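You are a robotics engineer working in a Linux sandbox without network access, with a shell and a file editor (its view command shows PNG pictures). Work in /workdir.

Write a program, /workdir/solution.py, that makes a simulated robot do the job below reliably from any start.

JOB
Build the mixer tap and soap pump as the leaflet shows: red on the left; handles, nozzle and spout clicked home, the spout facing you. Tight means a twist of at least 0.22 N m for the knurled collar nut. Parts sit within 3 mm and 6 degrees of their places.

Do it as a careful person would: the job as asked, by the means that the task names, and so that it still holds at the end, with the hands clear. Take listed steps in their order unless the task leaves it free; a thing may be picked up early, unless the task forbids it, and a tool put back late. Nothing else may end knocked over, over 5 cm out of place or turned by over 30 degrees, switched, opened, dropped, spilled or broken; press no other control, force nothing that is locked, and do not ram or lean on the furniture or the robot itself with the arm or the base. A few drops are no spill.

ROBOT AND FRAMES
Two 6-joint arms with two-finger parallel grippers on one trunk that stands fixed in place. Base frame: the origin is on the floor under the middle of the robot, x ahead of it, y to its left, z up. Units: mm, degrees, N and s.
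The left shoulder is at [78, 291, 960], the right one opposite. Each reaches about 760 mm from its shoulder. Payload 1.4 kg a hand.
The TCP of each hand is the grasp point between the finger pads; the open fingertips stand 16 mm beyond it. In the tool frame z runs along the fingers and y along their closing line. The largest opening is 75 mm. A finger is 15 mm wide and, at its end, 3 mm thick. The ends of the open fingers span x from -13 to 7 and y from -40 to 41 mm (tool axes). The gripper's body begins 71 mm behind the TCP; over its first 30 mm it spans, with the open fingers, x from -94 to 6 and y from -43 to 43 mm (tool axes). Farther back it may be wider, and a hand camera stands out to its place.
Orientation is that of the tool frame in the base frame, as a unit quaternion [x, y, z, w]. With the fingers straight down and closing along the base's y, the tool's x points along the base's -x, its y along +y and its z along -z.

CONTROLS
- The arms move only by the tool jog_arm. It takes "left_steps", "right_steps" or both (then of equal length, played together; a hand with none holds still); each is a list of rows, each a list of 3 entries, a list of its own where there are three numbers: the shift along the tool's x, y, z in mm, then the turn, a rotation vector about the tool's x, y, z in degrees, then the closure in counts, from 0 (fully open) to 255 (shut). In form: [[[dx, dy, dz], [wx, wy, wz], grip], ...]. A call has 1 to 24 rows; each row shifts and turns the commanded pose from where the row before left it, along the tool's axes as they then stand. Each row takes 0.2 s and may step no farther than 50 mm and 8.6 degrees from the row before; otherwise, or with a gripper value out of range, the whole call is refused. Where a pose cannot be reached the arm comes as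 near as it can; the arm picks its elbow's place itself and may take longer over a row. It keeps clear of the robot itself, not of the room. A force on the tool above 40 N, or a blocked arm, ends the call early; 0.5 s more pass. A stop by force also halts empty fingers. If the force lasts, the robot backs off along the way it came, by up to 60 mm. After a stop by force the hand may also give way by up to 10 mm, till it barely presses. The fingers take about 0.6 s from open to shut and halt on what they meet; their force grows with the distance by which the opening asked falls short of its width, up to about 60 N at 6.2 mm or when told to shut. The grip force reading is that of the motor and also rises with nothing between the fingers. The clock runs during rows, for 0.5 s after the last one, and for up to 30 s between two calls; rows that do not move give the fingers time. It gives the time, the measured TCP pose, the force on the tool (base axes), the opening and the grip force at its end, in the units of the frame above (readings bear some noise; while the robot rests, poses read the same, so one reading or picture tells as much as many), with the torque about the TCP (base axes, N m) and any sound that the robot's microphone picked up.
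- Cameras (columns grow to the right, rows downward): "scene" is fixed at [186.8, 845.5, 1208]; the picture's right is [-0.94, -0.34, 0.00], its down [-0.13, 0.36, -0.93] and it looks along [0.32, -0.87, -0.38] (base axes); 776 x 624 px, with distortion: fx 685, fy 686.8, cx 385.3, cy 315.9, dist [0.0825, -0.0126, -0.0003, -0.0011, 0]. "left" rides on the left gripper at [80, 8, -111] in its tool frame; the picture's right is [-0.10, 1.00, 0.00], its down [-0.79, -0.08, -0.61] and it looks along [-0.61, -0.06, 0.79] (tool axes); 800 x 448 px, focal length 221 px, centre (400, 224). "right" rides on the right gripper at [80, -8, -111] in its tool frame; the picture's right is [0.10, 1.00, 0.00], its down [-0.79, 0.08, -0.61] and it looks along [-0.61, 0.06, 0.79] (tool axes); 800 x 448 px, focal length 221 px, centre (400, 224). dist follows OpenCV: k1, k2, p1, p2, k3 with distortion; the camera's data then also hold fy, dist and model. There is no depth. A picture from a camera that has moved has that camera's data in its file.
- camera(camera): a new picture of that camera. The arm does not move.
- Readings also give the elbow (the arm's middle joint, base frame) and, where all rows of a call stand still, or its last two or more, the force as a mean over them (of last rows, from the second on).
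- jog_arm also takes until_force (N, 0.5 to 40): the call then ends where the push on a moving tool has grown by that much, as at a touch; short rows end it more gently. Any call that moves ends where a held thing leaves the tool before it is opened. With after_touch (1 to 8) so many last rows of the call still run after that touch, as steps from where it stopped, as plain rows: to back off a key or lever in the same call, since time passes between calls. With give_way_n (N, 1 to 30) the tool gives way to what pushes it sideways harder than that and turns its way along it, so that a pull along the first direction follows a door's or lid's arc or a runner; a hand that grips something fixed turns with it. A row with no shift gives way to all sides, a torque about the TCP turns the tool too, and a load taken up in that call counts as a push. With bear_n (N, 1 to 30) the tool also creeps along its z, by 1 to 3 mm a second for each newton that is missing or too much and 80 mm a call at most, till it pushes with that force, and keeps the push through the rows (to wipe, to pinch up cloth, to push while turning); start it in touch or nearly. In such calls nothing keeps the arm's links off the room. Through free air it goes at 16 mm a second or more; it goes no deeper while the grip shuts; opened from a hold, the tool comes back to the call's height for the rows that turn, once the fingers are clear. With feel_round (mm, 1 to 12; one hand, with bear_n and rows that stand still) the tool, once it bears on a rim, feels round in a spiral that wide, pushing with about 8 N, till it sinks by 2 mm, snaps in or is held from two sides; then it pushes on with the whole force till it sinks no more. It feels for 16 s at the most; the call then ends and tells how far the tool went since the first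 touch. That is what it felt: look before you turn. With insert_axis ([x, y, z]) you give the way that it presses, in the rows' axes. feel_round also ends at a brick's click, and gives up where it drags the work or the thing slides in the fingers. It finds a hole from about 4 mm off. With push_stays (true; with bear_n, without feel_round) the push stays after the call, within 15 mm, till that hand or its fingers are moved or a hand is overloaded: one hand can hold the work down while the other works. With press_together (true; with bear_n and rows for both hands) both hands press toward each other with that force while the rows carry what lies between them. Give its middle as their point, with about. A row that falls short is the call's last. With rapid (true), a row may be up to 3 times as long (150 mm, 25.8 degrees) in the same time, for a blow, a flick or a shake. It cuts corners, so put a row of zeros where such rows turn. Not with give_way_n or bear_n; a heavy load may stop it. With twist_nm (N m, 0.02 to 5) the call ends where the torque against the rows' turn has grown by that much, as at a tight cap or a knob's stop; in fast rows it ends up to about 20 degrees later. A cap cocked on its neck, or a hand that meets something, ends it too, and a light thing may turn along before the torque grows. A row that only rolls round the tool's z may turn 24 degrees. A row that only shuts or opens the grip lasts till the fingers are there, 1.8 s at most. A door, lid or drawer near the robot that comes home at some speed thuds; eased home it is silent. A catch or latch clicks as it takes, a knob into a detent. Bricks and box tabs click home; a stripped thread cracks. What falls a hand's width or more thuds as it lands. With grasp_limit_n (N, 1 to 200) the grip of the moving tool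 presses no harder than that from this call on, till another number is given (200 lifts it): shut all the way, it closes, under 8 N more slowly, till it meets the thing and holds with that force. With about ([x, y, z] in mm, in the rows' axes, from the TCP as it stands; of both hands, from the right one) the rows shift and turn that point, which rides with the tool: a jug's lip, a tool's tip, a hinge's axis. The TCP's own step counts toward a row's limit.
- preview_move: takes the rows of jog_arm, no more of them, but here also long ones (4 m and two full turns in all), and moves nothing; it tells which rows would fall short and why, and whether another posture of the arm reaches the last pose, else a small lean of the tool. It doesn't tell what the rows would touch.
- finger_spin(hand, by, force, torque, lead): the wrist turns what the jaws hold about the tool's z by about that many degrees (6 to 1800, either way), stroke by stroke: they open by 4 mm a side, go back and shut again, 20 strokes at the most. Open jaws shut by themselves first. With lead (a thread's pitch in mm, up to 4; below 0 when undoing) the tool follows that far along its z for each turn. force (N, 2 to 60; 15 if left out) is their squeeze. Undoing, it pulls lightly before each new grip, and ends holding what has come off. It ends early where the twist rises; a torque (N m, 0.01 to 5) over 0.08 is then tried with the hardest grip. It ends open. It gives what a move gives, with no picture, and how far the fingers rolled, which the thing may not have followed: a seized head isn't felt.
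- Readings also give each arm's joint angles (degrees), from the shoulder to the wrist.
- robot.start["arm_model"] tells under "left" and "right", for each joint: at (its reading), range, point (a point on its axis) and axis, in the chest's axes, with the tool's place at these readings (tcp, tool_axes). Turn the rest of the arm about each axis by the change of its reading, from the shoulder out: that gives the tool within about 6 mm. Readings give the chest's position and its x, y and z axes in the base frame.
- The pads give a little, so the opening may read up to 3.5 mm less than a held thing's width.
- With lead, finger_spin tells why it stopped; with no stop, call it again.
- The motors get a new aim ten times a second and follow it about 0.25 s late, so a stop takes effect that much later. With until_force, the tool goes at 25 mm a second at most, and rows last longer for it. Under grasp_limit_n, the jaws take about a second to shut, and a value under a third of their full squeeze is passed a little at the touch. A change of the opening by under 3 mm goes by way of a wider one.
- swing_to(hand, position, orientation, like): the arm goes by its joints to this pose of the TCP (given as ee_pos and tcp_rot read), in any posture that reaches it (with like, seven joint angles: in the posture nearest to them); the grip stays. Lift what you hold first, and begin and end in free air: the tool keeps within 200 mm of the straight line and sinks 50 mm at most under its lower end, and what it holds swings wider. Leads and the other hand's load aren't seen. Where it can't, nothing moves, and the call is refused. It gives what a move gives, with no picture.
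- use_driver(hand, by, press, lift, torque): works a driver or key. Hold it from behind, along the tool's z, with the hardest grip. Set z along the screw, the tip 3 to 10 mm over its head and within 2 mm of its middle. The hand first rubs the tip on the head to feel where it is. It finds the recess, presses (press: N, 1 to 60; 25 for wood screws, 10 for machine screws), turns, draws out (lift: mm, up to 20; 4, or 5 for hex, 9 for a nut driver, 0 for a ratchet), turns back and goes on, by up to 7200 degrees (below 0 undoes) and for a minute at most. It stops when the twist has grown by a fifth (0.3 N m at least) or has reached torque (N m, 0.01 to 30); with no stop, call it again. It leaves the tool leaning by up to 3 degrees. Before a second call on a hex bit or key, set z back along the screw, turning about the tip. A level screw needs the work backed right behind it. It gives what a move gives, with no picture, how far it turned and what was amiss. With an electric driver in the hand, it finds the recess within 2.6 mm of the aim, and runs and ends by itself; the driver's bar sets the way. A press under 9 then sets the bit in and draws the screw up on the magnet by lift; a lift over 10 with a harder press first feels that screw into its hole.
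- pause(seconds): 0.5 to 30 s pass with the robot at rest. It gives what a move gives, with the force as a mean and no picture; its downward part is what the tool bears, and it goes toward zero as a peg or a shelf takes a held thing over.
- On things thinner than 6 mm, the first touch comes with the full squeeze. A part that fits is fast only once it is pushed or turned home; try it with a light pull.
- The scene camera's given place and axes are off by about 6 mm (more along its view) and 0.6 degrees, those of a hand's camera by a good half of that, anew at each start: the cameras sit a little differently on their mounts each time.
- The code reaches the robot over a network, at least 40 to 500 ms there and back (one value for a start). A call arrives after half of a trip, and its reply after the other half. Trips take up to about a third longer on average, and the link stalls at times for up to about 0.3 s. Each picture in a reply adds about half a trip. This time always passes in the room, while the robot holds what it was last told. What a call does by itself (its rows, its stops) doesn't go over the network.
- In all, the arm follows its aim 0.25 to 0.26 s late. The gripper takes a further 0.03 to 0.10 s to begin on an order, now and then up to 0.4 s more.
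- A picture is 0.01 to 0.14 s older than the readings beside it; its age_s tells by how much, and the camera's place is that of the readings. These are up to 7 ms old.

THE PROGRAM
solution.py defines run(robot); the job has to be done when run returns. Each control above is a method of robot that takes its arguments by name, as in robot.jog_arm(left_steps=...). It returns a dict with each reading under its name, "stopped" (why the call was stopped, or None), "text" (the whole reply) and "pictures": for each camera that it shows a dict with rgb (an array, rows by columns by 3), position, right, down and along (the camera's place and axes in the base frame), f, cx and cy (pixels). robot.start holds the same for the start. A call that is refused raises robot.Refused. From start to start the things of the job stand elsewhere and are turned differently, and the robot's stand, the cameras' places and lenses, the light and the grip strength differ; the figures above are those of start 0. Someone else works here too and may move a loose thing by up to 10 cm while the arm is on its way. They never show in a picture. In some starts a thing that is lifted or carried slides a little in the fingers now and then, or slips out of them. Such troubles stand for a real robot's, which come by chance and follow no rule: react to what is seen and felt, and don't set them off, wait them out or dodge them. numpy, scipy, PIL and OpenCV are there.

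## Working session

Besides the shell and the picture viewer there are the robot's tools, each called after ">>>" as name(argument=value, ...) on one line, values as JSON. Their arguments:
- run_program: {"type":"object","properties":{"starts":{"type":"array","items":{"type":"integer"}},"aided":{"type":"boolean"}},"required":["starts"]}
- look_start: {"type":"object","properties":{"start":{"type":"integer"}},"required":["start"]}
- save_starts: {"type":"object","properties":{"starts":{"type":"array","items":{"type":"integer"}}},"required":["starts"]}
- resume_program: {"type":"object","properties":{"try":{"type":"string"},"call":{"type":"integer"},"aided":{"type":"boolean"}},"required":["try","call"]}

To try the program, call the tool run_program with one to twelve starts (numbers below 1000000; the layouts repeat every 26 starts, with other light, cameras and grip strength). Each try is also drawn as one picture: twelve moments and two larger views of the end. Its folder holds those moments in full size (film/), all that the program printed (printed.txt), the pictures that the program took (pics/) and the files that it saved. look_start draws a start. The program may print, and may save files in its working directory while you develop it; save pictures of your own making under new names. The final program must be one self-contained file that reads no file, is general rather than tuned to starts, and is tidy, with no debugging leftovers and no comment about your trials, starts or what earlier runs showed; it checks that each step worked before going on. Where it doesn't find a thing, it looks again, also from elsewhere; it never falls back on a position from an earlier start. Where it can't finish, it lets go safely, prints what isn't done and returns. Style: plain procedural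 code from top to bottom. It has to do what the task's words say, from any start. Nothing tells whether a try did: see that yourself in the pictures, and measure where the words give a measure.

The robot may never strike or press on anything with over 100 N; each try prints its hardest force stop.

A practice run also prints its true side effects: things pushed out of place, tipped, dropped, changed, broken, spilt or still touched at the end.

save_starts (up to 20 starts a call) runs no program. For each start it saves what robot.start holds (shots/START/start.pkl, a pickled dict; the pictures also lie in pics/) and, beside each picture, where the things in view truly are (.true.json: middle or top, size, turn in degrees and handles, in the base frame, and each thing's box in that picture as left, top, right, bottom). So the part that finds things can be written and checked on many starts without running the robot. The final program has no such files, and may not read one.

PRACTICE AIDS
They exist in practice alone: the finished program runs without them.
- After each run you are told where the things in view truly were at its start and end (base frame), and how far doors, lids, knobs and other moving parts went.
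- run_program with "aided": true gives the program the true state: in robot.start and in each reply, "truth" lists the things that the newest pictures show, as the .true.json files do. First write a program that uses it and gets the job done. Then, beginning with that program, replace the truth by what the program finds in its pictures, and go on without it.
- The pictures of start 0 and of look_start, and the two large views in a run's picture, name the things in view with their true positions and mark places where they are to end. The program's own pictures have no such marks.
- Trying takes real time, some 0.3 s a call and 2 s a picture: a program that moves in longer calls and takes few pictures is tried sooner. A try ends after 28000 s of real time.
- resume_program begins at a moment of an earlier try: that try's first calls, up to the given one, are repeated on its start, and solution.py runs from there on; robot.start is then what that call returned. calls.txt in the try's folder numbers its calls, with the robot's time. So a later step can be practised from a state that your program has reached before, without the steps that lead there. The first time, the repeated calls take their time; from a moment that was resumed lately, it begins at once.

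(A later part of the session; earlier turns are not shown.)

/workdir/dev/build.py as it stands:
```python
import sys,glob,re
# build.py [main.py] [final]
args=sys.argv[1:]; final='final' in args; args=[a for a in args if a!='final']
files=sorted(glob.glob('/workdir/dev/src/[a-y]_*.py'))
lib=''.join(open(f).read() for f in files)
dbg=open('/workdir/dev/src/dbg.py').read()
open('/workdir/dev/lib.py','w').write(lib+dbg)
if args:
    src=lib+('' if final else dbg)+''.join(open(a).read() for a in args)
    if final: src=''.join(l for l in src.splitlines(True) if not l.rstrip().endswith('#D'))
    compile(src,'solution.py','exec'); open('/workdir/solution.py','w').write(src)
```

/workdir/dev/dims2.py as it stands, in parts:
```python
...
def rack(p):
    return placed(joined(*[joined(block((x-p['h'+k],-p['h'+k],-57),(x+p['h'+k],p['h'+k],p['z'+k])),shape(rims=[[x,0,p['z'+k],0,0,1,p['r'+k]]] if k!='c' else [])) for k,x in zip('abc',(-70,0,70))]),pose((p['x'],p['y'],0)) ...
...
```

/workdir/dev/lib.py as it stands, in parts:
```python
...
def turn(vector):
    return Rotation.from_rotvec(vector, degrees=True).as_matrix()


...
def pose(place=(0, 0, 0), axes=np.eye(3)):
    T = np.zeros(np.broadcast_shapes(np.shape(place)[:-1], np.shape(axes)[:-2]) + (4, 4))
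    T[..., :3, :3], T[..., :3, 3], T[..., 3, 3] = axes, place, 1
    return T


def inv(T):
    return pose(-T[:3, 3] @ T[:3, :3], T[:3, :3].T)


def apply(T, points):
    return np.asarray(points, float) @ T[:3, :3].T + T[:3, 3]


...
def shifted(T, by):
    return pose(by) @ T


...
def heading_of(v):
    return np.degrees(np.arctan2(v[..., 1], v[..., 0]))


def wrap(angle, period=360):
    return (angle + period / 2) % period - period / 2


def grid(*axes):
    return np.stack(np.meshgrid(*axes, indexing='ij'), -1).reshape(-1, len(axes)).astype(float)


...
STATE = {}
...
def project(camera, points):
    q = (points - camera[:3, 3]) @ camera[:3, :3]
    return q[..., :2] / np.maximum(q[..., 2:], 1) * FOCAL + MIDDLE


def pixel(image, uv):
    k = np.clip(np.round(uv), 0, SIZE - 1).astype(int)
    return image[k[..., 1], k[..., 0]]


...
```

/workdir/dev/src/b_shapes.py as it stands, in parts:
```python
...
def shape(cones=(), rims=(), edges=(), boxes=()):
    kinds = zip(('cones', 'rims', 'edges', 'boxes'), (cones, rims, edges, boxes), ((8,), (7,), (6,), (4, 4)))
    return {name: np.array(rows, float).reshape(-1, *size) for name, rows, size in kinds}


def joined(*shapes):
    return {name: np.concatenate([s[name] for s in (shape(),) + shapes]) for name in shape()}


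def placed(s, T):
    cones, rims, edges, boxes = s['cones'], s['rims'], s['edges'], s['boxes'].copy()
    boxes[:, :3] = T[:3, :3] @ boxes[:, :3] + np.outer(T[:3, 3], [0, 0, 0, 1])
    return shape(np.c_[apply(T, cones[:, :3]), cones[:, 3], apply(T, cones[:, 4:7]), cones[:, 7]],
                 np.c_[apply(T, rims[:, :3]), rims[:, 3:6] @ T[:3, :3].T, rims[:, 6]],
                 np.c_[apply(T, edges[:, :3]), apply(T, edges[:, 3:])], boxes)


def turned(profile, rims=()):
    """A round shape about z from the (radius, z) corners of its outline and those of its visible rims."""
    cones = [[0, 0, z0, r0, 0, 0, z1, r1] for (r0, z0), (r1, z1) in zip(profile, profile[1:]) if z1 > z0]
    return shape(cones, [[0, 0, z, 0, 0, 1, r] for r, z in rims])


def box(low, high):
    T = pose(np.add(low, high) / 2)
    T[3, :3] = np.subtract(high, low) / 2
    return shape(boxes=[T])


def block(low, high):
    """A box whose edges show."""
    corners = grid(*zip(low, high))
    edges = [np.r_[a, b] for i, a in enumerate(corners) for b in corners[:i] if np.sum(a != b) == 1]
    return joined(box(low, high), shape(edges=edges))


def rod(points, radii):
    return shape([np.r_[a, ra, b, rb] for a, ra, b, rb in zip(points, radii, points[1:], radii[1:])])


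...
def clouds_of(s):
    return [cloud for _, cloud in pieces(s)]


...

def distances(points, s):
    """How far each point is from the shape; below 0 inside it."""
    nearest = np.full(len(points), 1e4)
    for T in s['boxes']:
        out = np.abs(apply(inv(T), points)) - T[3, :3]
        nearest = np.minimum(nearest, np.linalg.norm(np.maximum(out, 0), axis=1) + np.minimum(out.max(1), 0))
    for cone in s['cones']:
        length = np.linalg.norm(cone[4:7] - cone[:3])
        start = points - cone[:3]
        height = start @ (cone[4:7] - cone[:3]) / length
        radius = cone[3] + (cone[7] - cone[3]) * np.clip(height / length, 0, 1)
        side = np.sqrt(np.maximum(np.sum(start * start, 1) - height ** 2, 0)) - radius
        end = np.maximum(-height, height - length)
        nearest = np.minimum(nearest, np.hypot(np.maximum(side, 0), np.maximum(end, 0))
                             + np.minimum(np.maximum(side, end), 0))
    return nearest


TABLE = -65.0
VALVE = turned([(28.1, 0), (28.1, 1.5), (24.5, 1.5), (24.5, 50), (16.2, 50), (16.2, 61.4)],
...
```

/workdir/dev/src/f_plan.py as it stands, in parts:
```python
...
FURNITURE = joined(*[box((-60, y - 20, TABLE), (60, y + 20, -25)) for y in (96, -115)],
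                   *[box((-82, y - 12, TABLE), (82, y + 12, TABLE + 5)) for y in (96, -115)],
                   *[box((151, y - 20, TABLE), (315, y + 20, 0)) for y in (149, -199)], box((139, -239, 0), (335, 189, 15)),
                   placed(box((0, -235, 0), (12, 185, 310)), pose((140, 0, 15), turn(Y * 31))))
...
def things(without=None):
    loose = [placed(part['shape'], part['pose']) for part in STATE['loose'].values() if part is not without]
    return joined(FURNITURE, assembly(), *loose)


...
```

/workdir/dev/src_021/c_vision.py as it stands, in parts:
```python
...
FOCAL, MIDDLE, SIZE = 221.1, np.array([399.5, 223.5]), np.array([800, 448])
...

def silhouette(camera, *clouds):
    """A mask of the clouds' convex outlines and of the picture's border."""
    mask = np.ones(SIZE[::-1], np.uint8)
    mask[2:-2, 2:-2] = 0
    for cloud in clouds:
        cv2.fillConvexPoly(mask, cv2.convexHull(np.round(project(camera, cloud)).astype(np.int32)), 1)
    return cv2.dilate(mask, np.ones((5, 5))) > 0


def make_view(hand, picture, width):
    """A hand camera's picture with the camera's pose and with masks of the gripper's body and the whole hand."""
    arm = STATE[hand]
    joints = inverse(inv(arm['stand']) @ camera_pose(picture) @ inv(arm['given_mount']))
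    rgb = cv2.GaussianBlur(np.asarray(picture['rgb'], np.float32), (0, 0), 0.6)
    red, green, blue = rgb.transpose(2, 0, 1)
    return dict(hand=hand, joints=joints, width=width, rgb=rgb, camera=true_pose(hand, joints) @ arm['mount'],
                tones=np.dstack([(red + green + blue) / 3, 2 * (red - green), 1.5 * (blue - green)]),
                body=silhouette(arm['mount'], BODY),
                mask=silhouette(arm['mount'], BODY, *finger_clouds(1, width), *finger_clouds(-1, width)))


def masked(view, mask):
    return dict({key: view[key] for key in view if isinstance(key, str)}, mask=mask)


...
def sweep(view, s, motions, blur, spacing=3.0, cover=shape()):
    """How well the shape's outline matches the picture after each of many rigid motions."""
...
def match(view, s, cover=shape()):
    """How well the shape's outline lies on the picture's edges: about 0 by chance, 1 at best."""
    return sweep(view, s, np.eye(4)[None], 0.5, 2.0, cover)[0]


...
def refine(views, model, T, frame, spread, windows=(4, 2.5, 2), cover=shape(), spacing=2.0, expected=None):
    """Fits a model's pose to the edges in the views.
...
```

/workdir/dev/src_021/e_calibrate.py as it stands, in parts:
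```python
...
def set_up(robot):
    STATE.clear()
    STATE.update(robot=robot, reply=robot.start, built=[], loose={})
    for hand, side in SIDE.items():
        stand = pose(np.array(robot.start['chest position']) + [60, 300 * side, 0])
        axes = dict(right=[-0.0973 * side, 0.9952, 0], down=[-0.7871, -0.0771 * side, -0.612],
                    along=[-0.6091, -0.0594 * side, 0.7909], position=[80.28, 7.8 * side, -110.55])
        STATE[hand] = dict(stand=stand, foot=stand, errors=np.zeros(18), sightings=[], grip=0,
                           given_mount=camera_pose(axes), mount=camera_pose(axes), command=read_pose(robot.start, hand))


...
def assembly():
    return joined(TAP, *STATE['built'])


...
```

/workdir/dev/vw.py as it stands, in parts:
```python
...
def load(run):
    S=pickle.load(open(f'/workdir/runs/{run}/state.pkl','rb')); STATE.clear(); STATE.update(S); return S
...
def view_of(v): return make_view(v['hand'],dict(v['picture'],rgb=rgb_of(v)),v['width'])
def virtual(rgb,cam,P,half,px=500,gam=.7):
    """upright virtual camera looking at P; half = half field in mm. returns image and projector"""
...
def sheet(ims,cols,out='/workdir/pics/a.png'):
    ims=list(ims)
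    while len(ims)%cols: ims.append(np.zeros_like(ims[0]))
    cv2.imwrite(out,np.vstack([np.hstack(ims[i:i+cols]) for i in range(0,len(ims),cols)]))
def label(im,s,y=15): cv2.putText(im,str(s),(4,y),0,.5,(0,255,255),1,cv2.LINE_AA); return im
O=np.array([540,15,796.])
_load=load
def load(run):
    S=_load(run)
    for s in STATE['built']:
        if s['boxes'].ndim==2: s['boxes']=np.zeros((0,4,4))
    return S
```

```bash
cd /workdir/dev; cp -r src src_023; cat > q3.py <<'E'
import sys,glob
from vw import *
ims=[]
for run in ['022_start4','022_start6']:
    S=load(run); O=np.array([540,15,795.])
    seen={}
    for r in S['log'][-25:]:
        for t in r.get('truth',[]):
            if 'centre' in t: seen[t['name'],tuple(t['centre'])]=t
    vs=[view_of(v) for v in S['views'] if v['tag']=='after']
    for k,t in seen.items():
        c=np.array(t['centre'])-O
        print(run,k[0],c,t.get('tilt'),t.get('yaw'),np.array(t['foot_top_z'])-O[2])
        if t.get('tilt',0)>10 and c[2]>-70:
            ok=[V for V in vs if not pixel(V['mask'],project(V['camera'],c))]
            ok.sort(key=lambda V:np.linalg.norm(V['camera'][:3,3]-c))
            for V in ok[:2]:
                im,pr=virtual(V['rgb'],V['camera'],c,42,200); ims.append(label(im,k[0].split()[-1]+' %d %d'%(t['tilt'],np.linalg.norm(V['camera'][:3,3]-c))))
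sheet(ims,8)
E
python3 q3.py
```

```text
022_start4 red tap cartridge [-90.  23. -53.] 90 17.0 [-66. -40.]
022_start4 valve shroud [-191.  -60.  -40.] 90 142.0 [-75.  -6.]
022_start4 blue tap cartridge [-141.  232.  -40.] 0 -82.0 [-65. -14.]
022_start4 valve shroud [-103.  353. -770.] 90 -108.0 [-803. -738.]
022_start4 spout bush [ -17. -224.  -47.] 180 15.0 [-65. -30.]
022_start4 spout trim ring [-377.  -73. -743.] 180 122.0 [-749. -736.]
022_start4 soap pump flange [-204. -162.  -46.] 68 58.0 [-77. -16.]
022_start4 soap pump [ -36. -148.  -55.] 82 96.0 [-77. -32.]
022_start4 knurled collar nut [-125. -239.  -45.] 90 -79.0 [-74. -15.]
022_start4 red cross handle [-132. -151.  -51.] 0 21.0 [-65. -38.]
022_start4 knurled collar nut [-163.   -9.  -58.] 180 83.0 [-65. -51.]
022_start4 blue cross handle [-225.  109.  -51.] 180 8.0 [-65. -38.]
022_start4 swivel spout [  19. -328.   47.] 2 50.0 [-64. 157.]
022_start4 soap nozzle [-123.  -52.  -56.] 90 -60.0 [-74. -38.]
022_start4 concrete sample [-160. -590.  -57.] 0 -87.0 [-65. -49.]
022_start4 leaflet [231. -25. 148.] 0 -90.0 [ 15. 280.]
022_start4 oak sample [ -50. -590.  -57.] 0 -94.0 [-65. -49.]
022_start4 blue tap cartridge [-141.  232.  -39.] 1 -83.0 [-65. -13.]
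022_start4 blue tap cartridge [-143.  232.   -8.] 2 -83.0 [-34.  17.]
022_start4 blue tap cartridge [-128.  146.   25.] 87 148.0 [ 8. 42.]
022_start4 blue tap cartridge [-127.  119.   60.] 107 115.0 [37. 84.]
022_start4 blue tap cartridge [-118.   96.  -53.] 90 148.0 [-67. -39.]
022_start6 red tap cartridge [-66. 136. -53.] 90 123.0 [-70. -37.]
022_start6 valve shroud [-179.  -75.  -53.] 180 157.0 [-65. -40.]
022_start6 blue tap cartridge [-107.  183.  -40.] 0 -98.0 [-65. -14.]
022_start6 valve shroud [-157.   57.  -53.] 180 95.0 [-65. -40.]
022_start6 spout bush [ -74. -164.  -47.] 180 -23.0 [-65. -30.]
022_start6 spout trim ring [-777.  262. -774.] 90 2.0 [-802. -746.]
022_start6 soap pump flange [-241. -228.  -43.] 115 -140.0 [-78.  -9.]
022_start6 soap pump [-164. -245.  -55.] 82 -95.0 [-77. -32.]
022_start6 knurled collar nut [-369.  109. -742.] 180 -83.0 [-749. -735.]
022_start6 red cross handle [-122.  160.  -51.] 0 106.0 [-65. -38.]
022_start6 knurled collar nut [-78.  39. -58.] 0 88.0 [-65. -51.]
022_start6 blue cross handle [-230.    7.  -48.] 21 -40.0 [-76. -20.]
022_start6 swivel spout [  19. -328.   47.] 2 50.0 [-64. 157.]
022_start6 soap nozzle [-242.  -25.  -53.] 180 106.0 [-65. -41.]
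022_start6 leaflet [231. -25. 148.] 0 -90.0 [ 15. 280.]
022_start6 oak sample [ -50. -590.  -57.] 0 -94.0 [-65. -49.]
022_start6 blue tap cartridge [-107.  184.  -39.] 0 -98.0 [-65. -14.]
022_start6 blue tap cartridge [-108.  184.   -7.] 1 -98.0 [-33.  18.]
022_start6 blue tap cartridge [-120.  151.   12.] 78 157.0 [-10.  34.]
022_start6 blue tap cartridge [-125.  123.   59.] 110 118.0 [38. 80.]
022_start6 red tap cartridge [-76. 151. -53.] 90 -56.0 [-70. -37.]
022_start6 blue tap cartridge [-149.  -27.  -53.] 90 38.0 [-69. -38.]
022_start6 valve shroud [-176.   47.  -53.] 180 106.0 [-65. -40.]
022_start6 red cross handle [-135.  129.  -51.] 0 132.0 [-65. -37.]
022_start6 concrete sample [-160. -590.  -57.] 0 -87.0 [-65. -49.]
```

View /workdir/pics/a.png

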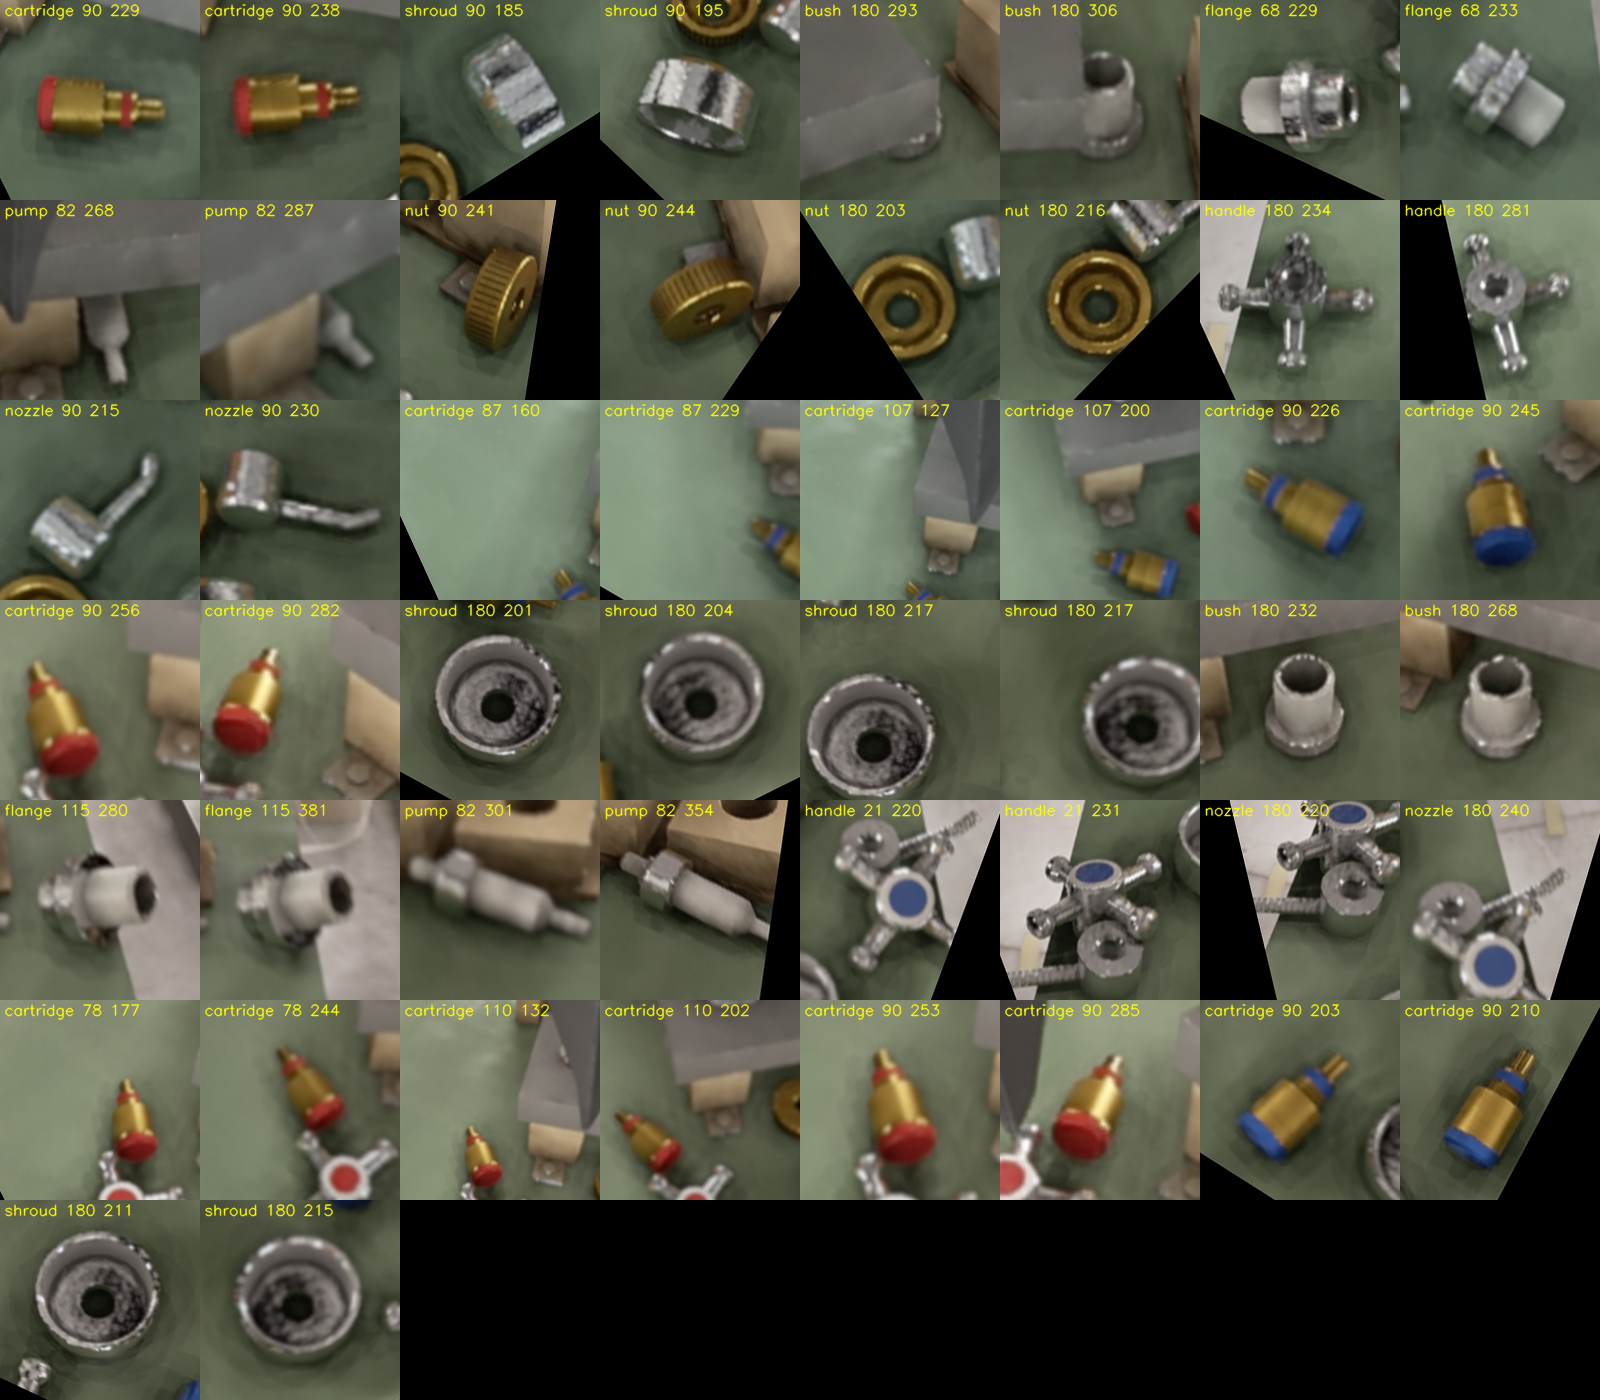

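```bash
cd /workdir/dev; cat > src/b_tparts.py <<'E'


# ---------------------------------------------------------------- the parts

CARTRIDGE = turned([(11.9, 0), (11.9, 23), (7.2, 23), (7.2, 38), (4.2, 38), (4.2, 51)],
                   [(11.9, 0), (11.9, 4), (11.9, 23), (7.2, 23), (7.2, 30), (7.2, 35.5), (7.2, 37.7), (4.0, 51)])
NUT = turned([(21.2, 0), (21.2, 13.3), (20.3, 14.2)],
             [(16.3, 0), (21.2, 0.3), (21.2, 13.3), (20.3, 14.2), (7.8, 14.2)])
SHROUD = turned([(24.4, 0), (24.4, 18.1), (17.3, 23.5), (8, 25.2)],
                [(22, 0), (24.4, 0), (24.4, 18.1), (17.3, 23.5), (8, 25.2)])
RING = turned([(21.1, 0), (21.1, 11.2), (19.7, 13.1)],
              [(17.6, 0), (21.1, 0), (21.1, 11.2), (19.7, 13.1), (10.6, 13.1)])
BUSH = turned([(12.2, 0), (12.2, 26), (17, 26), (17, 35)], [(10, 0), (12.2, 0.7), (17, 26), (17, 35), (11.1, 35)])
SPOKE = rod([[x, 0, 16.8] for x in (11.8, 24.1, 27, 30.8, 32.7)], [4.7, 3.8, 6.1, 6.1, 3.3])
HANDLE = joined(turned([(11.8, 0), (11.8, 24.5), (10.4, 27.1)],
                       [(4.8, 0), (11.8, 0), (11.8, 24.5), (10.4, 27.1), (7.7, 27.5)]),
                *[placed(SPOKE, pose(axes=turn(Z * angle))) for angle in (0, 90, 180, 270)])
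NOZZLE = joined(turned([(12.5, 0), (12.5, 21.7), (10.7, 24.1)], [(4.8, 0), (12.5, 0), (12.5, 21.7), (10.7, 24.1)]),
                rod([[12.5, 0, 18.4], [47, 0, 18.4], [53, 0, 12.6]], [3, 3, 3]))
FLANGE = turned([(11.5, 0), (11.5, 22.8), (19.9, 22.8), (19.9, 29.4), (14.5, 29.4), (14.5, 44)],
                [(11.5, 0.5), (19.9, 22.8), (19.9, 29.4), (14.5, 31.6), (14.5, 44), (9.8, 44)])
PUMP = turned([(3.6, 0), (3.6, 12), (8, 17), (8, 52.6), (12.6, 52.6), (12.6, 63.4), (6.4, 63.4), (6.4, 67.9),
               (4.2, 67.9), (4.2, 79)], [(12.6, 52.6), (12.6, 63.4), (6.4, 64.5), (6.4, 67.9), (4.2, 79)])
ARCH = [[55.4 * (1 - np.cos(a)), 0, 151 + 55.4 * np.sin(a)] for a in np.radians(np.arange(0, 181, 15))]
SPOUT = joined(turned([(9.5, 0), (9.5, 45), (12.3, 45), (12.3, 47.5)], [(9.5, 0), (12.3, 45), (12.3, 47.5)]),
               rod([[0, 0, 47.5], *ARCH, [110.8, 0, 140]], [8.9] * 15),
               placed(turned([(9.8, 126), (9.8, 140)], [(9.8, 126), (9.8, 140)]), pose(X * 110.8)))
RACK = joined(block((-98, -28, 8), (-42, 28, 30.8)), block((-28, -28, 8), (28, 28, 61)),
              block((46, -28, 8), (102, 28, 50.6)), box((-102, -32, 0), (106, 32, 8)))

ANY = np.arange(0, 360, 10)


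def hold(height, width, sides=ANY, ahead=0, play=18, merit=0):
    """Where the pads can grip a part: how high, how far ahead of its axis, from which headings, with what play."""
    return dict(height=height, width=width, sides=sides, ahead=ahead, play=play, merit=merit)


def kind_of(s, middle, holds, rests, count=1, period=10, brass=False, lift=35, steepest=50, berth=None):
    """What is known of a kind of part.

    The first hold is the one that leaves the part free to go into its seat, at a tilt of up to steepest.
    A rest is a way in which it can lie on the table (a turn from upright) and how far it may lean and still
    fall that way. It looks the same after a turn by period. Its berth is its place in the rack.
    """
    return dict(shape=s, clouds=clouds_of(s), middle=Z * middle, holds=holds, count=count, period=period, brass=brass,
                rests=[(turn(vector), slack) for vector, slack in rests], lift=lift, steepest=steepest, berth=berth)


FLAT_RESTS = [(Y * 0, 40), (Y * 90, 10), (Y * 180, 0)]
KINDS = {
    'cartridge': kind_of(CARTRIDGE, 14, [hold(35.5, 14.4), hold(12, 23.8, merit=-4)],
                         [(Y * 0, 20), (Y * 90, 20)], count=2, brass=True),
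    'nut': kind_of(NUT, 7, [hold(9.5, 42.4), hold(4.7, 42.4)], FLAT_RESTS, count=2, brass=True),
    'shroud': kind_of(SHROUD, 16, [hold(11.5, 48.8)], FLAT_RESTS, count=2),
    'ring': kind_of(RING, 7, [hold(9.5, 42.2), hold(3.6, 42.2)], FLAT_RESTS),
    'bush': kind_of(BUSH, 22, [hold(33, 34), hold(10, 24.4, merit=-2)], [(Y * 0, 20), (Y * 80, 30), (Y * 180, 0)]),
    'handle': kind_of(HANDLE, 17, [hold(16.5, 65.4, ANY[::9]), hold(16.8, 12.2, ANY[::9], 28.5, 10, -6),
                                   hold(16.8, 12.2, ANY[::9], -28.5, 10, -6)],
                      [(Y * 0, 85), (Y * 180, 0), ((X + Y) * 29, 0), ((X + Y) * 97, 0)], count=2, period=90),
    'nozzle': kind_of(NOZZLE, 13, [hold(12.5, 25), hold(5, 25, merit=-3)],
                      [(Y * 0, 30), ((90, 9, -9), 20), ((-90, 9, 9), 20), (Y * 180, 0)], period=360),
    'flange': kind_of(FLANGE, 26, [hold(39.5, 29), hold(10, 23, merit=-2)],
                      [(Y * 0, 10), (Y * 68.5, 20), (Y * 115, 10), (Y * 180, 0)], steepest=60, berth=(-70, 0, 8)),
    'pump': kind_of(PUMP, 45, [hold(60.5, 25.2)], [(Y * 82, 20)], lift=70, steepest=65, berth=(0, 0, 8)),
    'spout': kind_of(SPOUT, 97, [hold(97, 17.8, play=26)], [(X * 90, 10), (X * -90, 10)],
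                     period=360, lift=62, steepest=70, berth=(74, 0, 6)),
    'rack': kind_of(RACK, 20, [], [(Y * 0, 0)], period=360),
}


def new_part(kind, T):
    return dict(KINDS[kind], kind=kind, pose=T, tint=0.0)


def body_of(part, T=None):
    return placed(part['shape'], part['pose'] if T is None else T)


def clouds_at(part, T):
    return [apply(T, cloud) for cloud in part['clouds']]


def middle_of(part):
    return apply(part['pose'], part['middle'])


def resting(part, axes, spot):
    """The pose with these axes at which the part's middle is over a spot and its lowest point is level with it."""
    lowest = np.min(np.vstack(part['clouds']) @ axes[2])
    return pose(np.r_[spot[:2] - axes[:2] @ part['middle'], spot[2] - lowest], axes)


def yaws_of(part, axes, step):
    """The turns about the upright that make the part look different when it lies with these axes."""
    period = part['period'] if abs(axes[2, 2]) > 0.999 else 360
    return np.arange(0, period, step) if period > 10 else np.zeros(1)
E
python3 - <<'E'
import re
p='/workdir/dev/src/b_shapes.py'; s=open(p).read()
old=s[s.index('def distances'):s.index('TABLE = -65.0')]
new='''def distances(points, s, reach=100.0):
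    """How far each point is from the shape, up to reach; below 0 inside it."""
    nearest, squares = np.full(len(points), reach), np.sum(points * points, 1)

    def around(middle, size):
        return np.flatnonzero(squares - 2 * points @ middle < (size + reach) ** 2 - middle @ middle)

    for T in s['boxes']:
        near = around(T[:3, 3], np.linalg.norm(T[3, :3]))
        out = np.abs(apply(inv(T), points[near])) - T[3, :3]
        found = np.linalg.norm(np.maximum(out, 0), axis=1) + np.minimum(out.max(1), 0)
        nearest[near] = np.minimum(nearest[near], found)
    for cone in s['cones']:
        length = np.linalg.norm(cone[4:7] - cone[:3])
        near = around((cone[:3] + cone[4:7]) / 2, np.hypot(length / 2, max(cone[3], cone[7])))
        if len(near):
            start = points[near] - cone[:3]
            height = start @ (cone[4:7] - cone[:3]) / length
            radius = cone[3] + (cone[7] - cone[3]) * np.clip(height / length, 0, 1)
            side = np.sqrt(np.maximum(np.sum(start * start, 1) - height ** 2, 0)) - radius
            end = np.maximum(-height, height - length)
            found = np.hypot(np.maximum(side, 0), np.maximum(end, 0)) + np.minimum(np.maximum(side, end), 0)
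            nearest[near] = np.minimum(nearest[near], found)
    return nearest


'''
open(p,'w').write(s.replace(old,new))
p='/workdir/dev/src/c_vision.py'; s=open(p).read()
old=s[s.index('def silhouette'):s.index('def make_view')]
new='''def stencil(camera, clouds, margin=0):
    """A mask of the clouds' convex outlines, widened by a margin of pixels."""
    mask = np.zeros(SIZE[::-1], np.uint8)
    for cloud in clouds:
        if np.max((cloud - camera[:3, 3]) @ camera[:3, 2]) > 20:
            cv2.fillConvexPoly(mask, cv2.convexHull(np.round(project(camera, cloud)).astype(np.int32)), 1)
    return cv2.dilate(mask, np.ones((2 * margin + 1,) * 2)) > 0


def silhouette(camera, *clouds):
    """A mask of the clouds and of the picture's border."""
    return stencil(camera, clouds, 2) | np.pad(np.zeros(SIZE[::-1] - 8, bool), 4, constant_values=True)


'''
open(p,'w').write(s.replace(old,new))
p='/workdir/dev/src/f_plan.py'; s=open(p).read()
s=s.replace('''    loose = [placed(part['shape'], part['pose']) for part in STATE['loose'].values() if part is not without]
    return joined(FURNITURE, assembly(), *loose)''','''    return joined(FURNITURE, assembly(), *[body_of(part) for part in STATE['loose'] if part is not without])''')
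open(p,'w').write(s)
E
cat > src/g_find.py <<'E'


# ---------------------------------------------------------------- finding the parts

# What parts may lie on: two corners, the height, and how much brightness counts beside colour to tell them from it.
MAT, DECK = ((-300, -620), (260, 520), TABLE, 0.0), ((-58, -213), (58, 123), 0.0, 0.3)


def cells_of(surface, step):
    (x0, y0), (x1, y1), level, _ = surface
    xs, ys = np.arange(x0, x1 + 1, step), np.arange(y0, y1 + 1, step)
    return grid(xs, ys, [level]).reshape(len(xs), len(ys), 3)


def chroma(view):
    """How much redder and bluer than green each pixel is, and how bright, as logarithms."""
    if 'chroma' not in view:
        red, green, blue = np.log(view['rgb'] + 10).transpose(2, 0, 1)
        view['chroma'] = np.dstack([red - green, blue - green, green])
    return view['chroma']


def screened(view, surface, clouds):
    """The view with the clouds masked and with its signs: 1 where something lies on the surface, -1 where it is bare."""
    above = [cloud for cloud in clouds if cloud[:, 2].max() > surface[2] + 1]
    colours = chroma(view) * [1, 1, surface[3]]
    view = masked(view, view['mask'] | stencil(view['camera'], above + view['other_arm'], 2))
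    cells = cells_of(surface, 5)
    uv = project(view['camera'], cells)
    shown = ~pixel(view['mask'], uv)
    core = shown & np.all(np.abs(cells - cells.mean((0, 1))) <= np.ptp(cells, axis=(0, 1)) * 0.38, 2)
    view['signs'] = np.zeros(SIZE[::-1], np.float32)
    if core.sum() > 30:
        odd = np.linalg.norm(colours - np.median(pixel(colours, uv[core]), 0), axis=2) / 0.27
        bare = ndimage.binary_opening(shown & (pixel(odd, uv) < 0.4), np.ones((3, 3)))
        if bare.any():
            view['signs'] = np.clip(4 * odd - 2, -1, 1) * (stencil(view['camera'], [cells[bare]]) & ~view['mask'])
    return view


def nearness(view, points):
    """How much a view tells about each point: 1 at best, 0 where it is hidden or far."""
    far = np.linalg.norm(points - view['camera'][:3, 3], axis=-1)
    return np.minimum(1, (250 / far) ** 2) * (far < 480) * ~pixel(view['mask'], project(view['camera'], points))


def spots_on(surface, views):
    """The patches of a surface over which screened views show something, each as its cells with a margin."""
    cells = cells_of(surface, 3)
    taken = np.zeros(cells.shape[:2], bool)
    for height in (6, 13, 21):
        points, total, weight = cells + Z * height, 0, 0.1
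        for view in views:
            signs, share = pixel(view['signs'], project(view['camera'], points)), nearness(view, points)
            total, weight = total + share * signs, weight + share * (signs != 0)
        taken |= total > 0.4 * weight
    labels, count = ndimage.label(ndimage.binary_dilation(ndimage.binary_opening(taken, np.ones((3, 3))), iterations=2))
    return [cells[labels == label] for label in range(1, count + 1)]


def filling(view, part, T, shifts):
    """For each shift of the part: how well its silhouette is filled in a screened view, with bare ground round it."""
    inside = stencil(view['camera'], clouds_at(part, T))
    rim = (cv2.dilate(inside.astype(np.uint8), np.ones((9, 9))) > cv2.dilate(inside.astype(np.uint8), np.ones((3, 3))))
    middle = apply(T, part['middle'])
    offsets, score = project(view['camera'], middle + shifts) - project(view['camera'], middle), 0
    for region, sign in ((inside, 0.5), (rim, -0.5)):
        uv = cv2.findNonZero(region.astype(np.uint8))
        if uv is not None:
            uv = uv[np.arange(120) * 7919 % len(uv), 0]
            score = score + sign * pixel(view['signs'], uv + offsets[:, None]).mean(1)
    return score


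def colours_of(view, part, T):
    """The chroma of the pixels that show the part."""
    return chroma(view)[stencil(view['camera'], clouds_at(part, T)) & ~view['mask']]


def likeness(view, part, T):
    """How much a screened view looks like the part at this pose: by outline, silhouette and metal."""
    colours = colours_of(view, part, T)
    brass = np.mean(colours[:, 0] - colours[:, 1] > 0.75) if len(colours) else 0
    wrong = 0 if part['kind'] in ('rack', 'spout') else max(0, 0.6 - 2 * brass) if part['brass'] else brass
    return match(view, body_of(part, T)) + 0.5 * np.sum(filling(view, part, T, np.zeros((1, 3)))) - wrong


def identify(views, cells, kinds, tumbled):
    """The parts, one for each kind and rest, that best explain a spot in screened views, each with its score."""
    middle, found = cells.mean(0), []
    shares = np.array([nearness(view, cells + Z * 12).mean() for view in views])
    best = np.argsort(-shares)[:3]
    views, shares = [views[i] for i in best if shares[i] > 0.05], [shares[i] for i in best if shares[i] > 0.05]
    for kind in kinds if views else ():
        part = new_part(kind, None)
        for axes, _ in part['rests'] if tumbled else [rest for rest in part['rests'] if rest[0][2, 2] > 0.999]:
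            starts = []
            for yaw in yaws_of(part, axes, 6 if kind in ('rack', 'spout') else 15):
                T = resting(part, turn(Z * yaw) @ axes, middle)
                scores = sum(share * (sweep(view, body_of(part, T), pose(cells - middle), 1.3, 3.0)
                                      + 0.5 * filling(view, part, T, cells - middle)) for view, share in zip(views, shares))
                starts.append((scores.max(), shifted(T, cells[scores.argmax()] - middle)))
            T = max(starts, key=lambda start: start[0])[1]
            T = refine(views, part['shape'], T, pose(apply(T, part['middle'])),
                       [0.01, 0.01, 8 if len(starts) > 1 else 0.01, 4, 4, 0.01], (3, 2.5, 2), spacing=1.5)[0]
            score = np.dot(shares, [likeness(view, part, T) for view in views]) / (sum(shares) + 0.08)
            found.append((score, new_part(kind, T)))
    return found


def lacking(kind):
    """How many parts of a kind are neither built in nor known to lie somewhere."""
    return KINDS[kind]['count'] - sum(part['kind'] == kind for part in STATE['loose'] + STATE['built'])


def take_stock(views, kinds, tumbled=False, surface=MAT):
    """Adds the lacking parts of these kinds that the views show on a surface to the loose parts."""
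    clouds = clouds_of(things())
    views = [screened(view, surface, clouds) for view in views]
    kinds = [kind for kind in kinds if lacking(kind)]
    spots = [cells for cells in spots_on(surface, views) if len(cells) < 900 or {'rack', 'spout'} & set(kinds)]
    found = [max(identify(views, cells, kinds, tumbled), key=lambda f: f[0], default=(0, None)) for cells in spots]
    for score, part in sorted(found, key=lambda f: -f[0]):
        if score > 0.45 and lacking(part['kind']):
            STATE['loose'].append(part)
E
sed -i "s/return dict(hand=hand, joints=joints, width=width, rgb=rgb, camera=true_pose(hand, joints) @ arm\['mount'\],/return dict(hand=hand, joints=joints, width=width, rgb=rgb, camera=true_pose(hand, joints) @ arm['mount'], other_arm=[],/" src/c_vision.py
sed -i "s/return joined(TAP, \*STATE\['built'\])/return joined(TAP, *map(body_of, STATE['built']))/; s/built=\[\], loose={})/built=[], loose=[])/" src/e_calibrate.py
mv src/g_handle.py old_handle.py; python3 build.py
cat > q4.py <<'E'
import sys,time
from vw import *
import vw
def truth_parts(S):
    T=S['truth']; oy=[t['centre'][1]+290 for k,t in T.items() if k[0]=='soap pump flange'][0]; O=np.array([540,oy,795.])
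    return [(k[0].split()[-1],k[0].split()[0],np.array(t['centre'])-O,t['yaw']-90) for k,t in T.items() if k[0].split()[-1] in KINDS]
if __name__=='__main__':
  for run in sys.argv[1:]:
    S=vw._load(run); STATE['loose']=[]; STATE['built']=[]; tp=truth_parts(S)
    t0=time.time()
    V=[view_of(v) for v in S['views'] if v['tag']=='cal' and v['hand']=='right'][1:]
    clouds=clouds_of(things()); W=[screened(v,MAT,clouds) for v in V]
    for cells in spots_on(MAT,W):
        if len(cells)>700:
            for sc,p in identify(W,cells,['rack'],False): print(run,'rack',len(cells),round(sc,2),p['pose'][:3,3],round(heading_of(p['pose'][:3,0]),1),round(time.time()-t0,1))
    R=pose((-100,-290,TABLE)); STATE['loose']=[new_part('rack',R)]+[new_part(k,R@pose(KINDS[k]['berth'],turn(Z*-40))) for k in ('flange','pump','spout')]
    t0=time.time()
    V=[view_of(v) for v in S['views'] if v['tag']=='survey']
    clouds=clouds_of(things()); W=[screened(v,MAT,clouds) for v in V]; sp=spots_on(MAT,W); print('  spots',len(sp),round(time.time()-t0,1))
    for cells in sp:
        m=cells.mean(0); near=min(tp,key=lambda t:np.linalg.norm((t[2]-m)[:2])); d=np.linalg.norm((near[2]-m)[:2])
        if len(cells)>900: print('   big',m,len(cells)); continue
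        f=sorted(identify(W,cells,[k for k in KINDS if k not in('rack','flange','pump','spout')],False),key=lambda f:-f[0])
        if not f: continue
        P=f[0][1]['pose']; c=P[:3,3]+(P[:3,0]*21.5 if f[0][1]['kind']=='nozzle' else 0)
        print('  ',m[:2].round(),len(cells),'TRUE',near[0] if d<30 else '-', ' '.join('%s %.2f'%(p['kind'],s) for s,p in f[:3]), '|err',(c-near[2])[:2].round(1) if d<30 else '', round(wrap(heading_of(P[:3,0])-near[3],f[0][1]['period'])) if f[0][1]['period']>10 and d<30 else '')
    print('  time',round(time.time()-t0,1))
E
python3 q4.py 021_start5 021_start2
```

```text
021_start5 rack 2296 0.81 [-101.11 -290.23  -65.01] -0.1 14.5
021_start5 rack 725 0.08 [ 195.6 -132.5  -65. ] 74.3 17.4
  spots 15 0.7
   [-211. -401.] 194 TRUE bush bush 1.17 ring 0.74 shroud 0.50 |err [-1.2 -1.9] 
   [-183.  286.] 200 TRUE cartridge cartridge 0.82 nut 0.51 nozzle 0.27 |err [-1.4  1.1] 
   [-140. -574.] 253 TRUE - nozzle 0.51 ring 0.41 bush 0.36 |err  
   [-130. -422.] 250 TRUE ring ring 1.01 shroud 0.73 bush 0.62 |err [-0.2 -1.4] 
   [-134.  110.] 130 TRUE cartridge cartridge 0.93 nut 0.38 nozzle 0.28 |err [-0.9  0.2] 
   [-120.  303.] 308 TRUE nut nut 1.23 ring 0.42 cartridge 0.40 |err [-1.8  0.5] 
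   [-117.  189.] 280 TRUE nut nut 1.26 ring 0.39 shroud 0.28 |err [-1.4  0.1] 
   [-105. -338.] 137 TRUE - ring 0.42 shroud 0.35 nozzle 0.34 |err  
   [-104. -245.] 58 TRUE - ring 0.30 nozzle 0.29 shroud 0.24 |err  
   big [   5.77 -589.53  -65.  ] 1489
   [-28. 149.] 374 TRUE shroud shroud 0.72 ring 0.47 bush 0.36 |err [-0.3  0. ] 
   [ -14. -430.] 146 TRUE nozzle nozzle 0.76 bush 0.48 ring 0.43 |err [-0.6 -1.4] 3
   [ 24. 325.] 339 TRUE shroud shroud 0.84 ring 0.55 bush 0.44 |err [-0.8  0.8] 
   [105. 104.] 410 TRUE handle handle 0.61 nozzle 0.52 ring 0.27 |err [0.4 0.2] -1
   [177. 266.] 394 TRUE handle handle 0.67 nozzle 0.46 ring 0.39 |err [1.  2.5] 1
  time 13.0
021_start2 rack 2289 0.85 [-100.93 -290.31  -65.01] 0.0 13.7
021_start2 rack 1350 0.07 [199.62 -65.18 -65.  ] 79.7 19.0
  spots 16 0.7
   [-237.   50.] 88 TRUE - nozzle 0.11 shroud 0.10 handle 0.07 |err  
   [-218.  330.] 325 TRUE cartridge cartridge 0.68 nut 0.33 nozzle 0.14 |err [-1.5  4.8] 
   [-214.  110.] 161 TRUE cartridge cartridge 0.87 nozzle 0.29 bush 0.26 |err [-0.2  0.8] 
   [-206. -374.] 196 TRUE bush bush 1.18 ring 0.73 shroud 0.50 |err [-1.1 -2. ] 
   [-143.   82.] 325 TRUE shroud shroud 0.85 ring 0.60 bush 0.48 |err [-0.6  0.9] 
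   [-137.  313.] 323 TRUE nut nut 1.15 ring 0.45 cartridge 0.37 |err [-2.   1.2] 
   [-135. -576.] 230 TRUE - ring 0.51 nozzle 0.49 bush 0.37 |err  
   [-131. -412.] 263 TRUE ring ring 1.05 shroud 0.73 bush 0.65 |err [-0.4 -2.2] 
   [-129.  216.] 280 TRUE nut nut 1.21 ring 0.41 cartridge 0.36 |err [-0.8  1. ] 
   [-104. -337.] 129 TRUE - ring 0.40 nozzle 0.36 shroud 0.34 |err  
   [-102. -245.] 65 TRUE - ring 0.32 nozzle 0.25 shroud 0.20 |err  
   big [   7.73 -589.48  -65.  ] 1463
   [-64. 291.] 315 TRUE shroud shroud 0.76 ring 0.52 bush 0.47 |err [-2.4  1.6] 
   [ -36. -408.] 198 TRUE nozzle nozzle 0.71 bush 0.51 ring 0.48 |err [-0.2 -4.3] -8
   [ 62. 289.] 311 TRUE handle handle 0.69 nozzle 0.40 ring 0.30 |err [1.2 1.6] 1
   [113.  86.] 340 TRUE handle handle 0.47 bush 0.32 nozzle 0.29 |err [ 1.9 -1.6] 1
  time 13.4
```

```bash
cd /workdir/dev; sed -i "s/box((-102, -32, 0), (106, 32, 8)))/box((-102, -32, 0), (106, 32, 8)), box((-15, -56, 0), (15, 56, 4)))/" src/b_tparts.py; python3 build.py; (python3 q4.py 021_start4 021_start6 021_start7 021_start8 > o1.txt &  python3 q4.py 021_start10 021_start11 021_start12 021_start13 > o2.txt; wait); cat o1.txt o2.txt | awk '/rack|big/ || /TRUE -/ {print; next} /TRUE/ {for(i=1;i<=NF;i++) if($i=="TRUE"){ if ($(i+1)!=$(i+2) || $(i+3)<0.7 || $(i+3)-$(i+5)<0.2) print}}' | cut -c1-130
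```

```text
021_start4 rack 2633 0.87 [-100.86 -290.27  -65.01] -0.1 15.4
   [-135. -576.] 216 TRUE - ring 0.51 nozzle 0.46 bush 0.44 |err  
   big [   4.79 -589.16  -65.  ] 1516
   [152. 305.] 378 TRUE handle handle 0.66 nozzle 0.44 bush 0.28 |err [2.5 4.2] 1
021_start6 rack 2495 0.91 [-101.02 -290.27  -65.02] -0.2 15.5
   [-133. -577.] 194 TRUE - shroud 0.40 ring 0.39 nozzle 0.37 |err  
   big [   8.21 -590.05  -65.  ] 1467
   [123. 319.] 371 TRUE handle handle 0.64 nozzle 0.46 ring 0.32 |err [ 2.3 -1.9] -1
021_start7 rack 2426 0.89 [-101.08 -289.86  -65.01] -0.0 14.4
021_start7 rack 1640 0.18 [216.73 -24.55 -65.  ] -91.7 22.8
   [-139. -575.] 249 TRUE - nozzle 0.52 ring 0.44 shroud 0.35 |err  
   big [   5.65 -589.12  -65.  ] 1497
   [ 34. 322.] 337 TRUE shroud shroud 0.78 ring 0.59 bush 0.42 |err [0.2 0.4] 
   [  43. -420.] 220 TRUE nozzle nozzle 0.59 bush 0.38 ring 0.35 |err [-1.6 -5.2] -8
   [178. -23.] 61 TRUE - nozzle 0.10 ring 0.08 bush 0.08 |err  
021_start8 rack 2306 0.94 [-101.65 -289.55  -65.01] 0.2 13.8
   [-213. -455.] 95 TRUE - ring 0.31 nozzle 0.18 shroud 0.13 |err  
   [-135. -576.] 197 TRUE - nozzle 0.53 ring 0.43 bush 0.35 |err  
   [-109. -446.] 256 TRUE ring ring 0.92 shroud 0.77 bush 0.77 |err [ 0.5 -4.5] 
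   big [   6.49 -590.2   -65.  ] 1437
   [ 30. 210.] 363 TRUE shroud shroud 0.75 ring 0.63 bush 0.46 |err [-0.9  1.7] 
   [  44. -192.] 46 TRUE - nozzle 0.29 ring 0.25 shroud 0.19 |err  
   [117.  59.] 85 TRUE - nozzle 0.27 shroud 0.13 bush 0.04 |err  
   [162. 248.] 431 TRUE handle handle 0.69 bush 0.37 nozzle 0.36 |err [-0.2  2.1] 1
   [ 168. -239.] 230 TRUE - shroud 0.35 nozzle 0.28 bush 0.19 |err  
021_start10 rack 2582 0.9 [-101.28 -290.15  -65.02] -0.2 14.9
021_start10 rack 1114 0.2 [ 187.89 -131.46  -65.  ] 73.5 19.6
   [-183.  342.] 234 TRUE cartridge cartridge 0.72 nut 0.54 shroud 0.02 |err [-0.9  3.1] 
   [-137. -577.] 241 TRUE - ring 0.47 nozzle 0.46 bush 0.36 |err  
   big [   6.84 -588.97  -65.  ] 1494
021_start11 rack 2777 0.87 [-100.95 -289.94  -65.01] -0.2 15.5
021_start11 rack 1279 0.07 [223.23 -57.07 -65.  ] 70.9 20.9
   [-133. -577.] 177 TRUE - ring 0.47 nozzle 0.43 shroud 0.34 |err  
   big [   7.13 -591.24  -65.  ] 1388
   [163. -32.] 402 TRUE - ring 0.10 shroud 0.09 bush 0.07 |err  
   [ 147. -236.] 37 TRUE - ring 0.37 nozzle 0.21 handle 0.18 |err  
   [ 183. -236.] 37 TRUE - shroud 0.21 nozzle 0.21 handle 0.17 |err  
021_start12 rack 2501 0.84 [-100.72 -290.01  -65.01] -0.1 16.2
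021_start12 rack 1142 0.06 [ 178.32 -134.16  -65.  ] 79.3 20.6
   [-140. -575.] 249 TRUE - ring 0.51 nozzle 0.46 bush 0.38 |err  
   big [   6.32 -589.14  -65.  ] 1496
   [132. 310.] 335 TRUE handle handle 0.66 nozzle 0.40 ring 0.22 |err [0.3 2.1] -1
   [185. -13.] 155 TRUE - ring 0.13 nozzle 0.11 shroud 0.10 |err  
021_start13 rack 2272 0.9 [-101.03 -290.23  -65.01] -0.0 13.6
021_start13 rack 1543 0.07 [213.51 -53.72 -65.  ] -109.2 19.4
   [-138. -575.] 227 TRUE - ring 0.47 nozzle 0.47 shroud 0.42 |err  
   big [   7.78 -589.67  -65.  ] 1482
   [186. -16.] 54 TRUE - ring 0.08 handle 0.08 shroud 0.07 |err  
```

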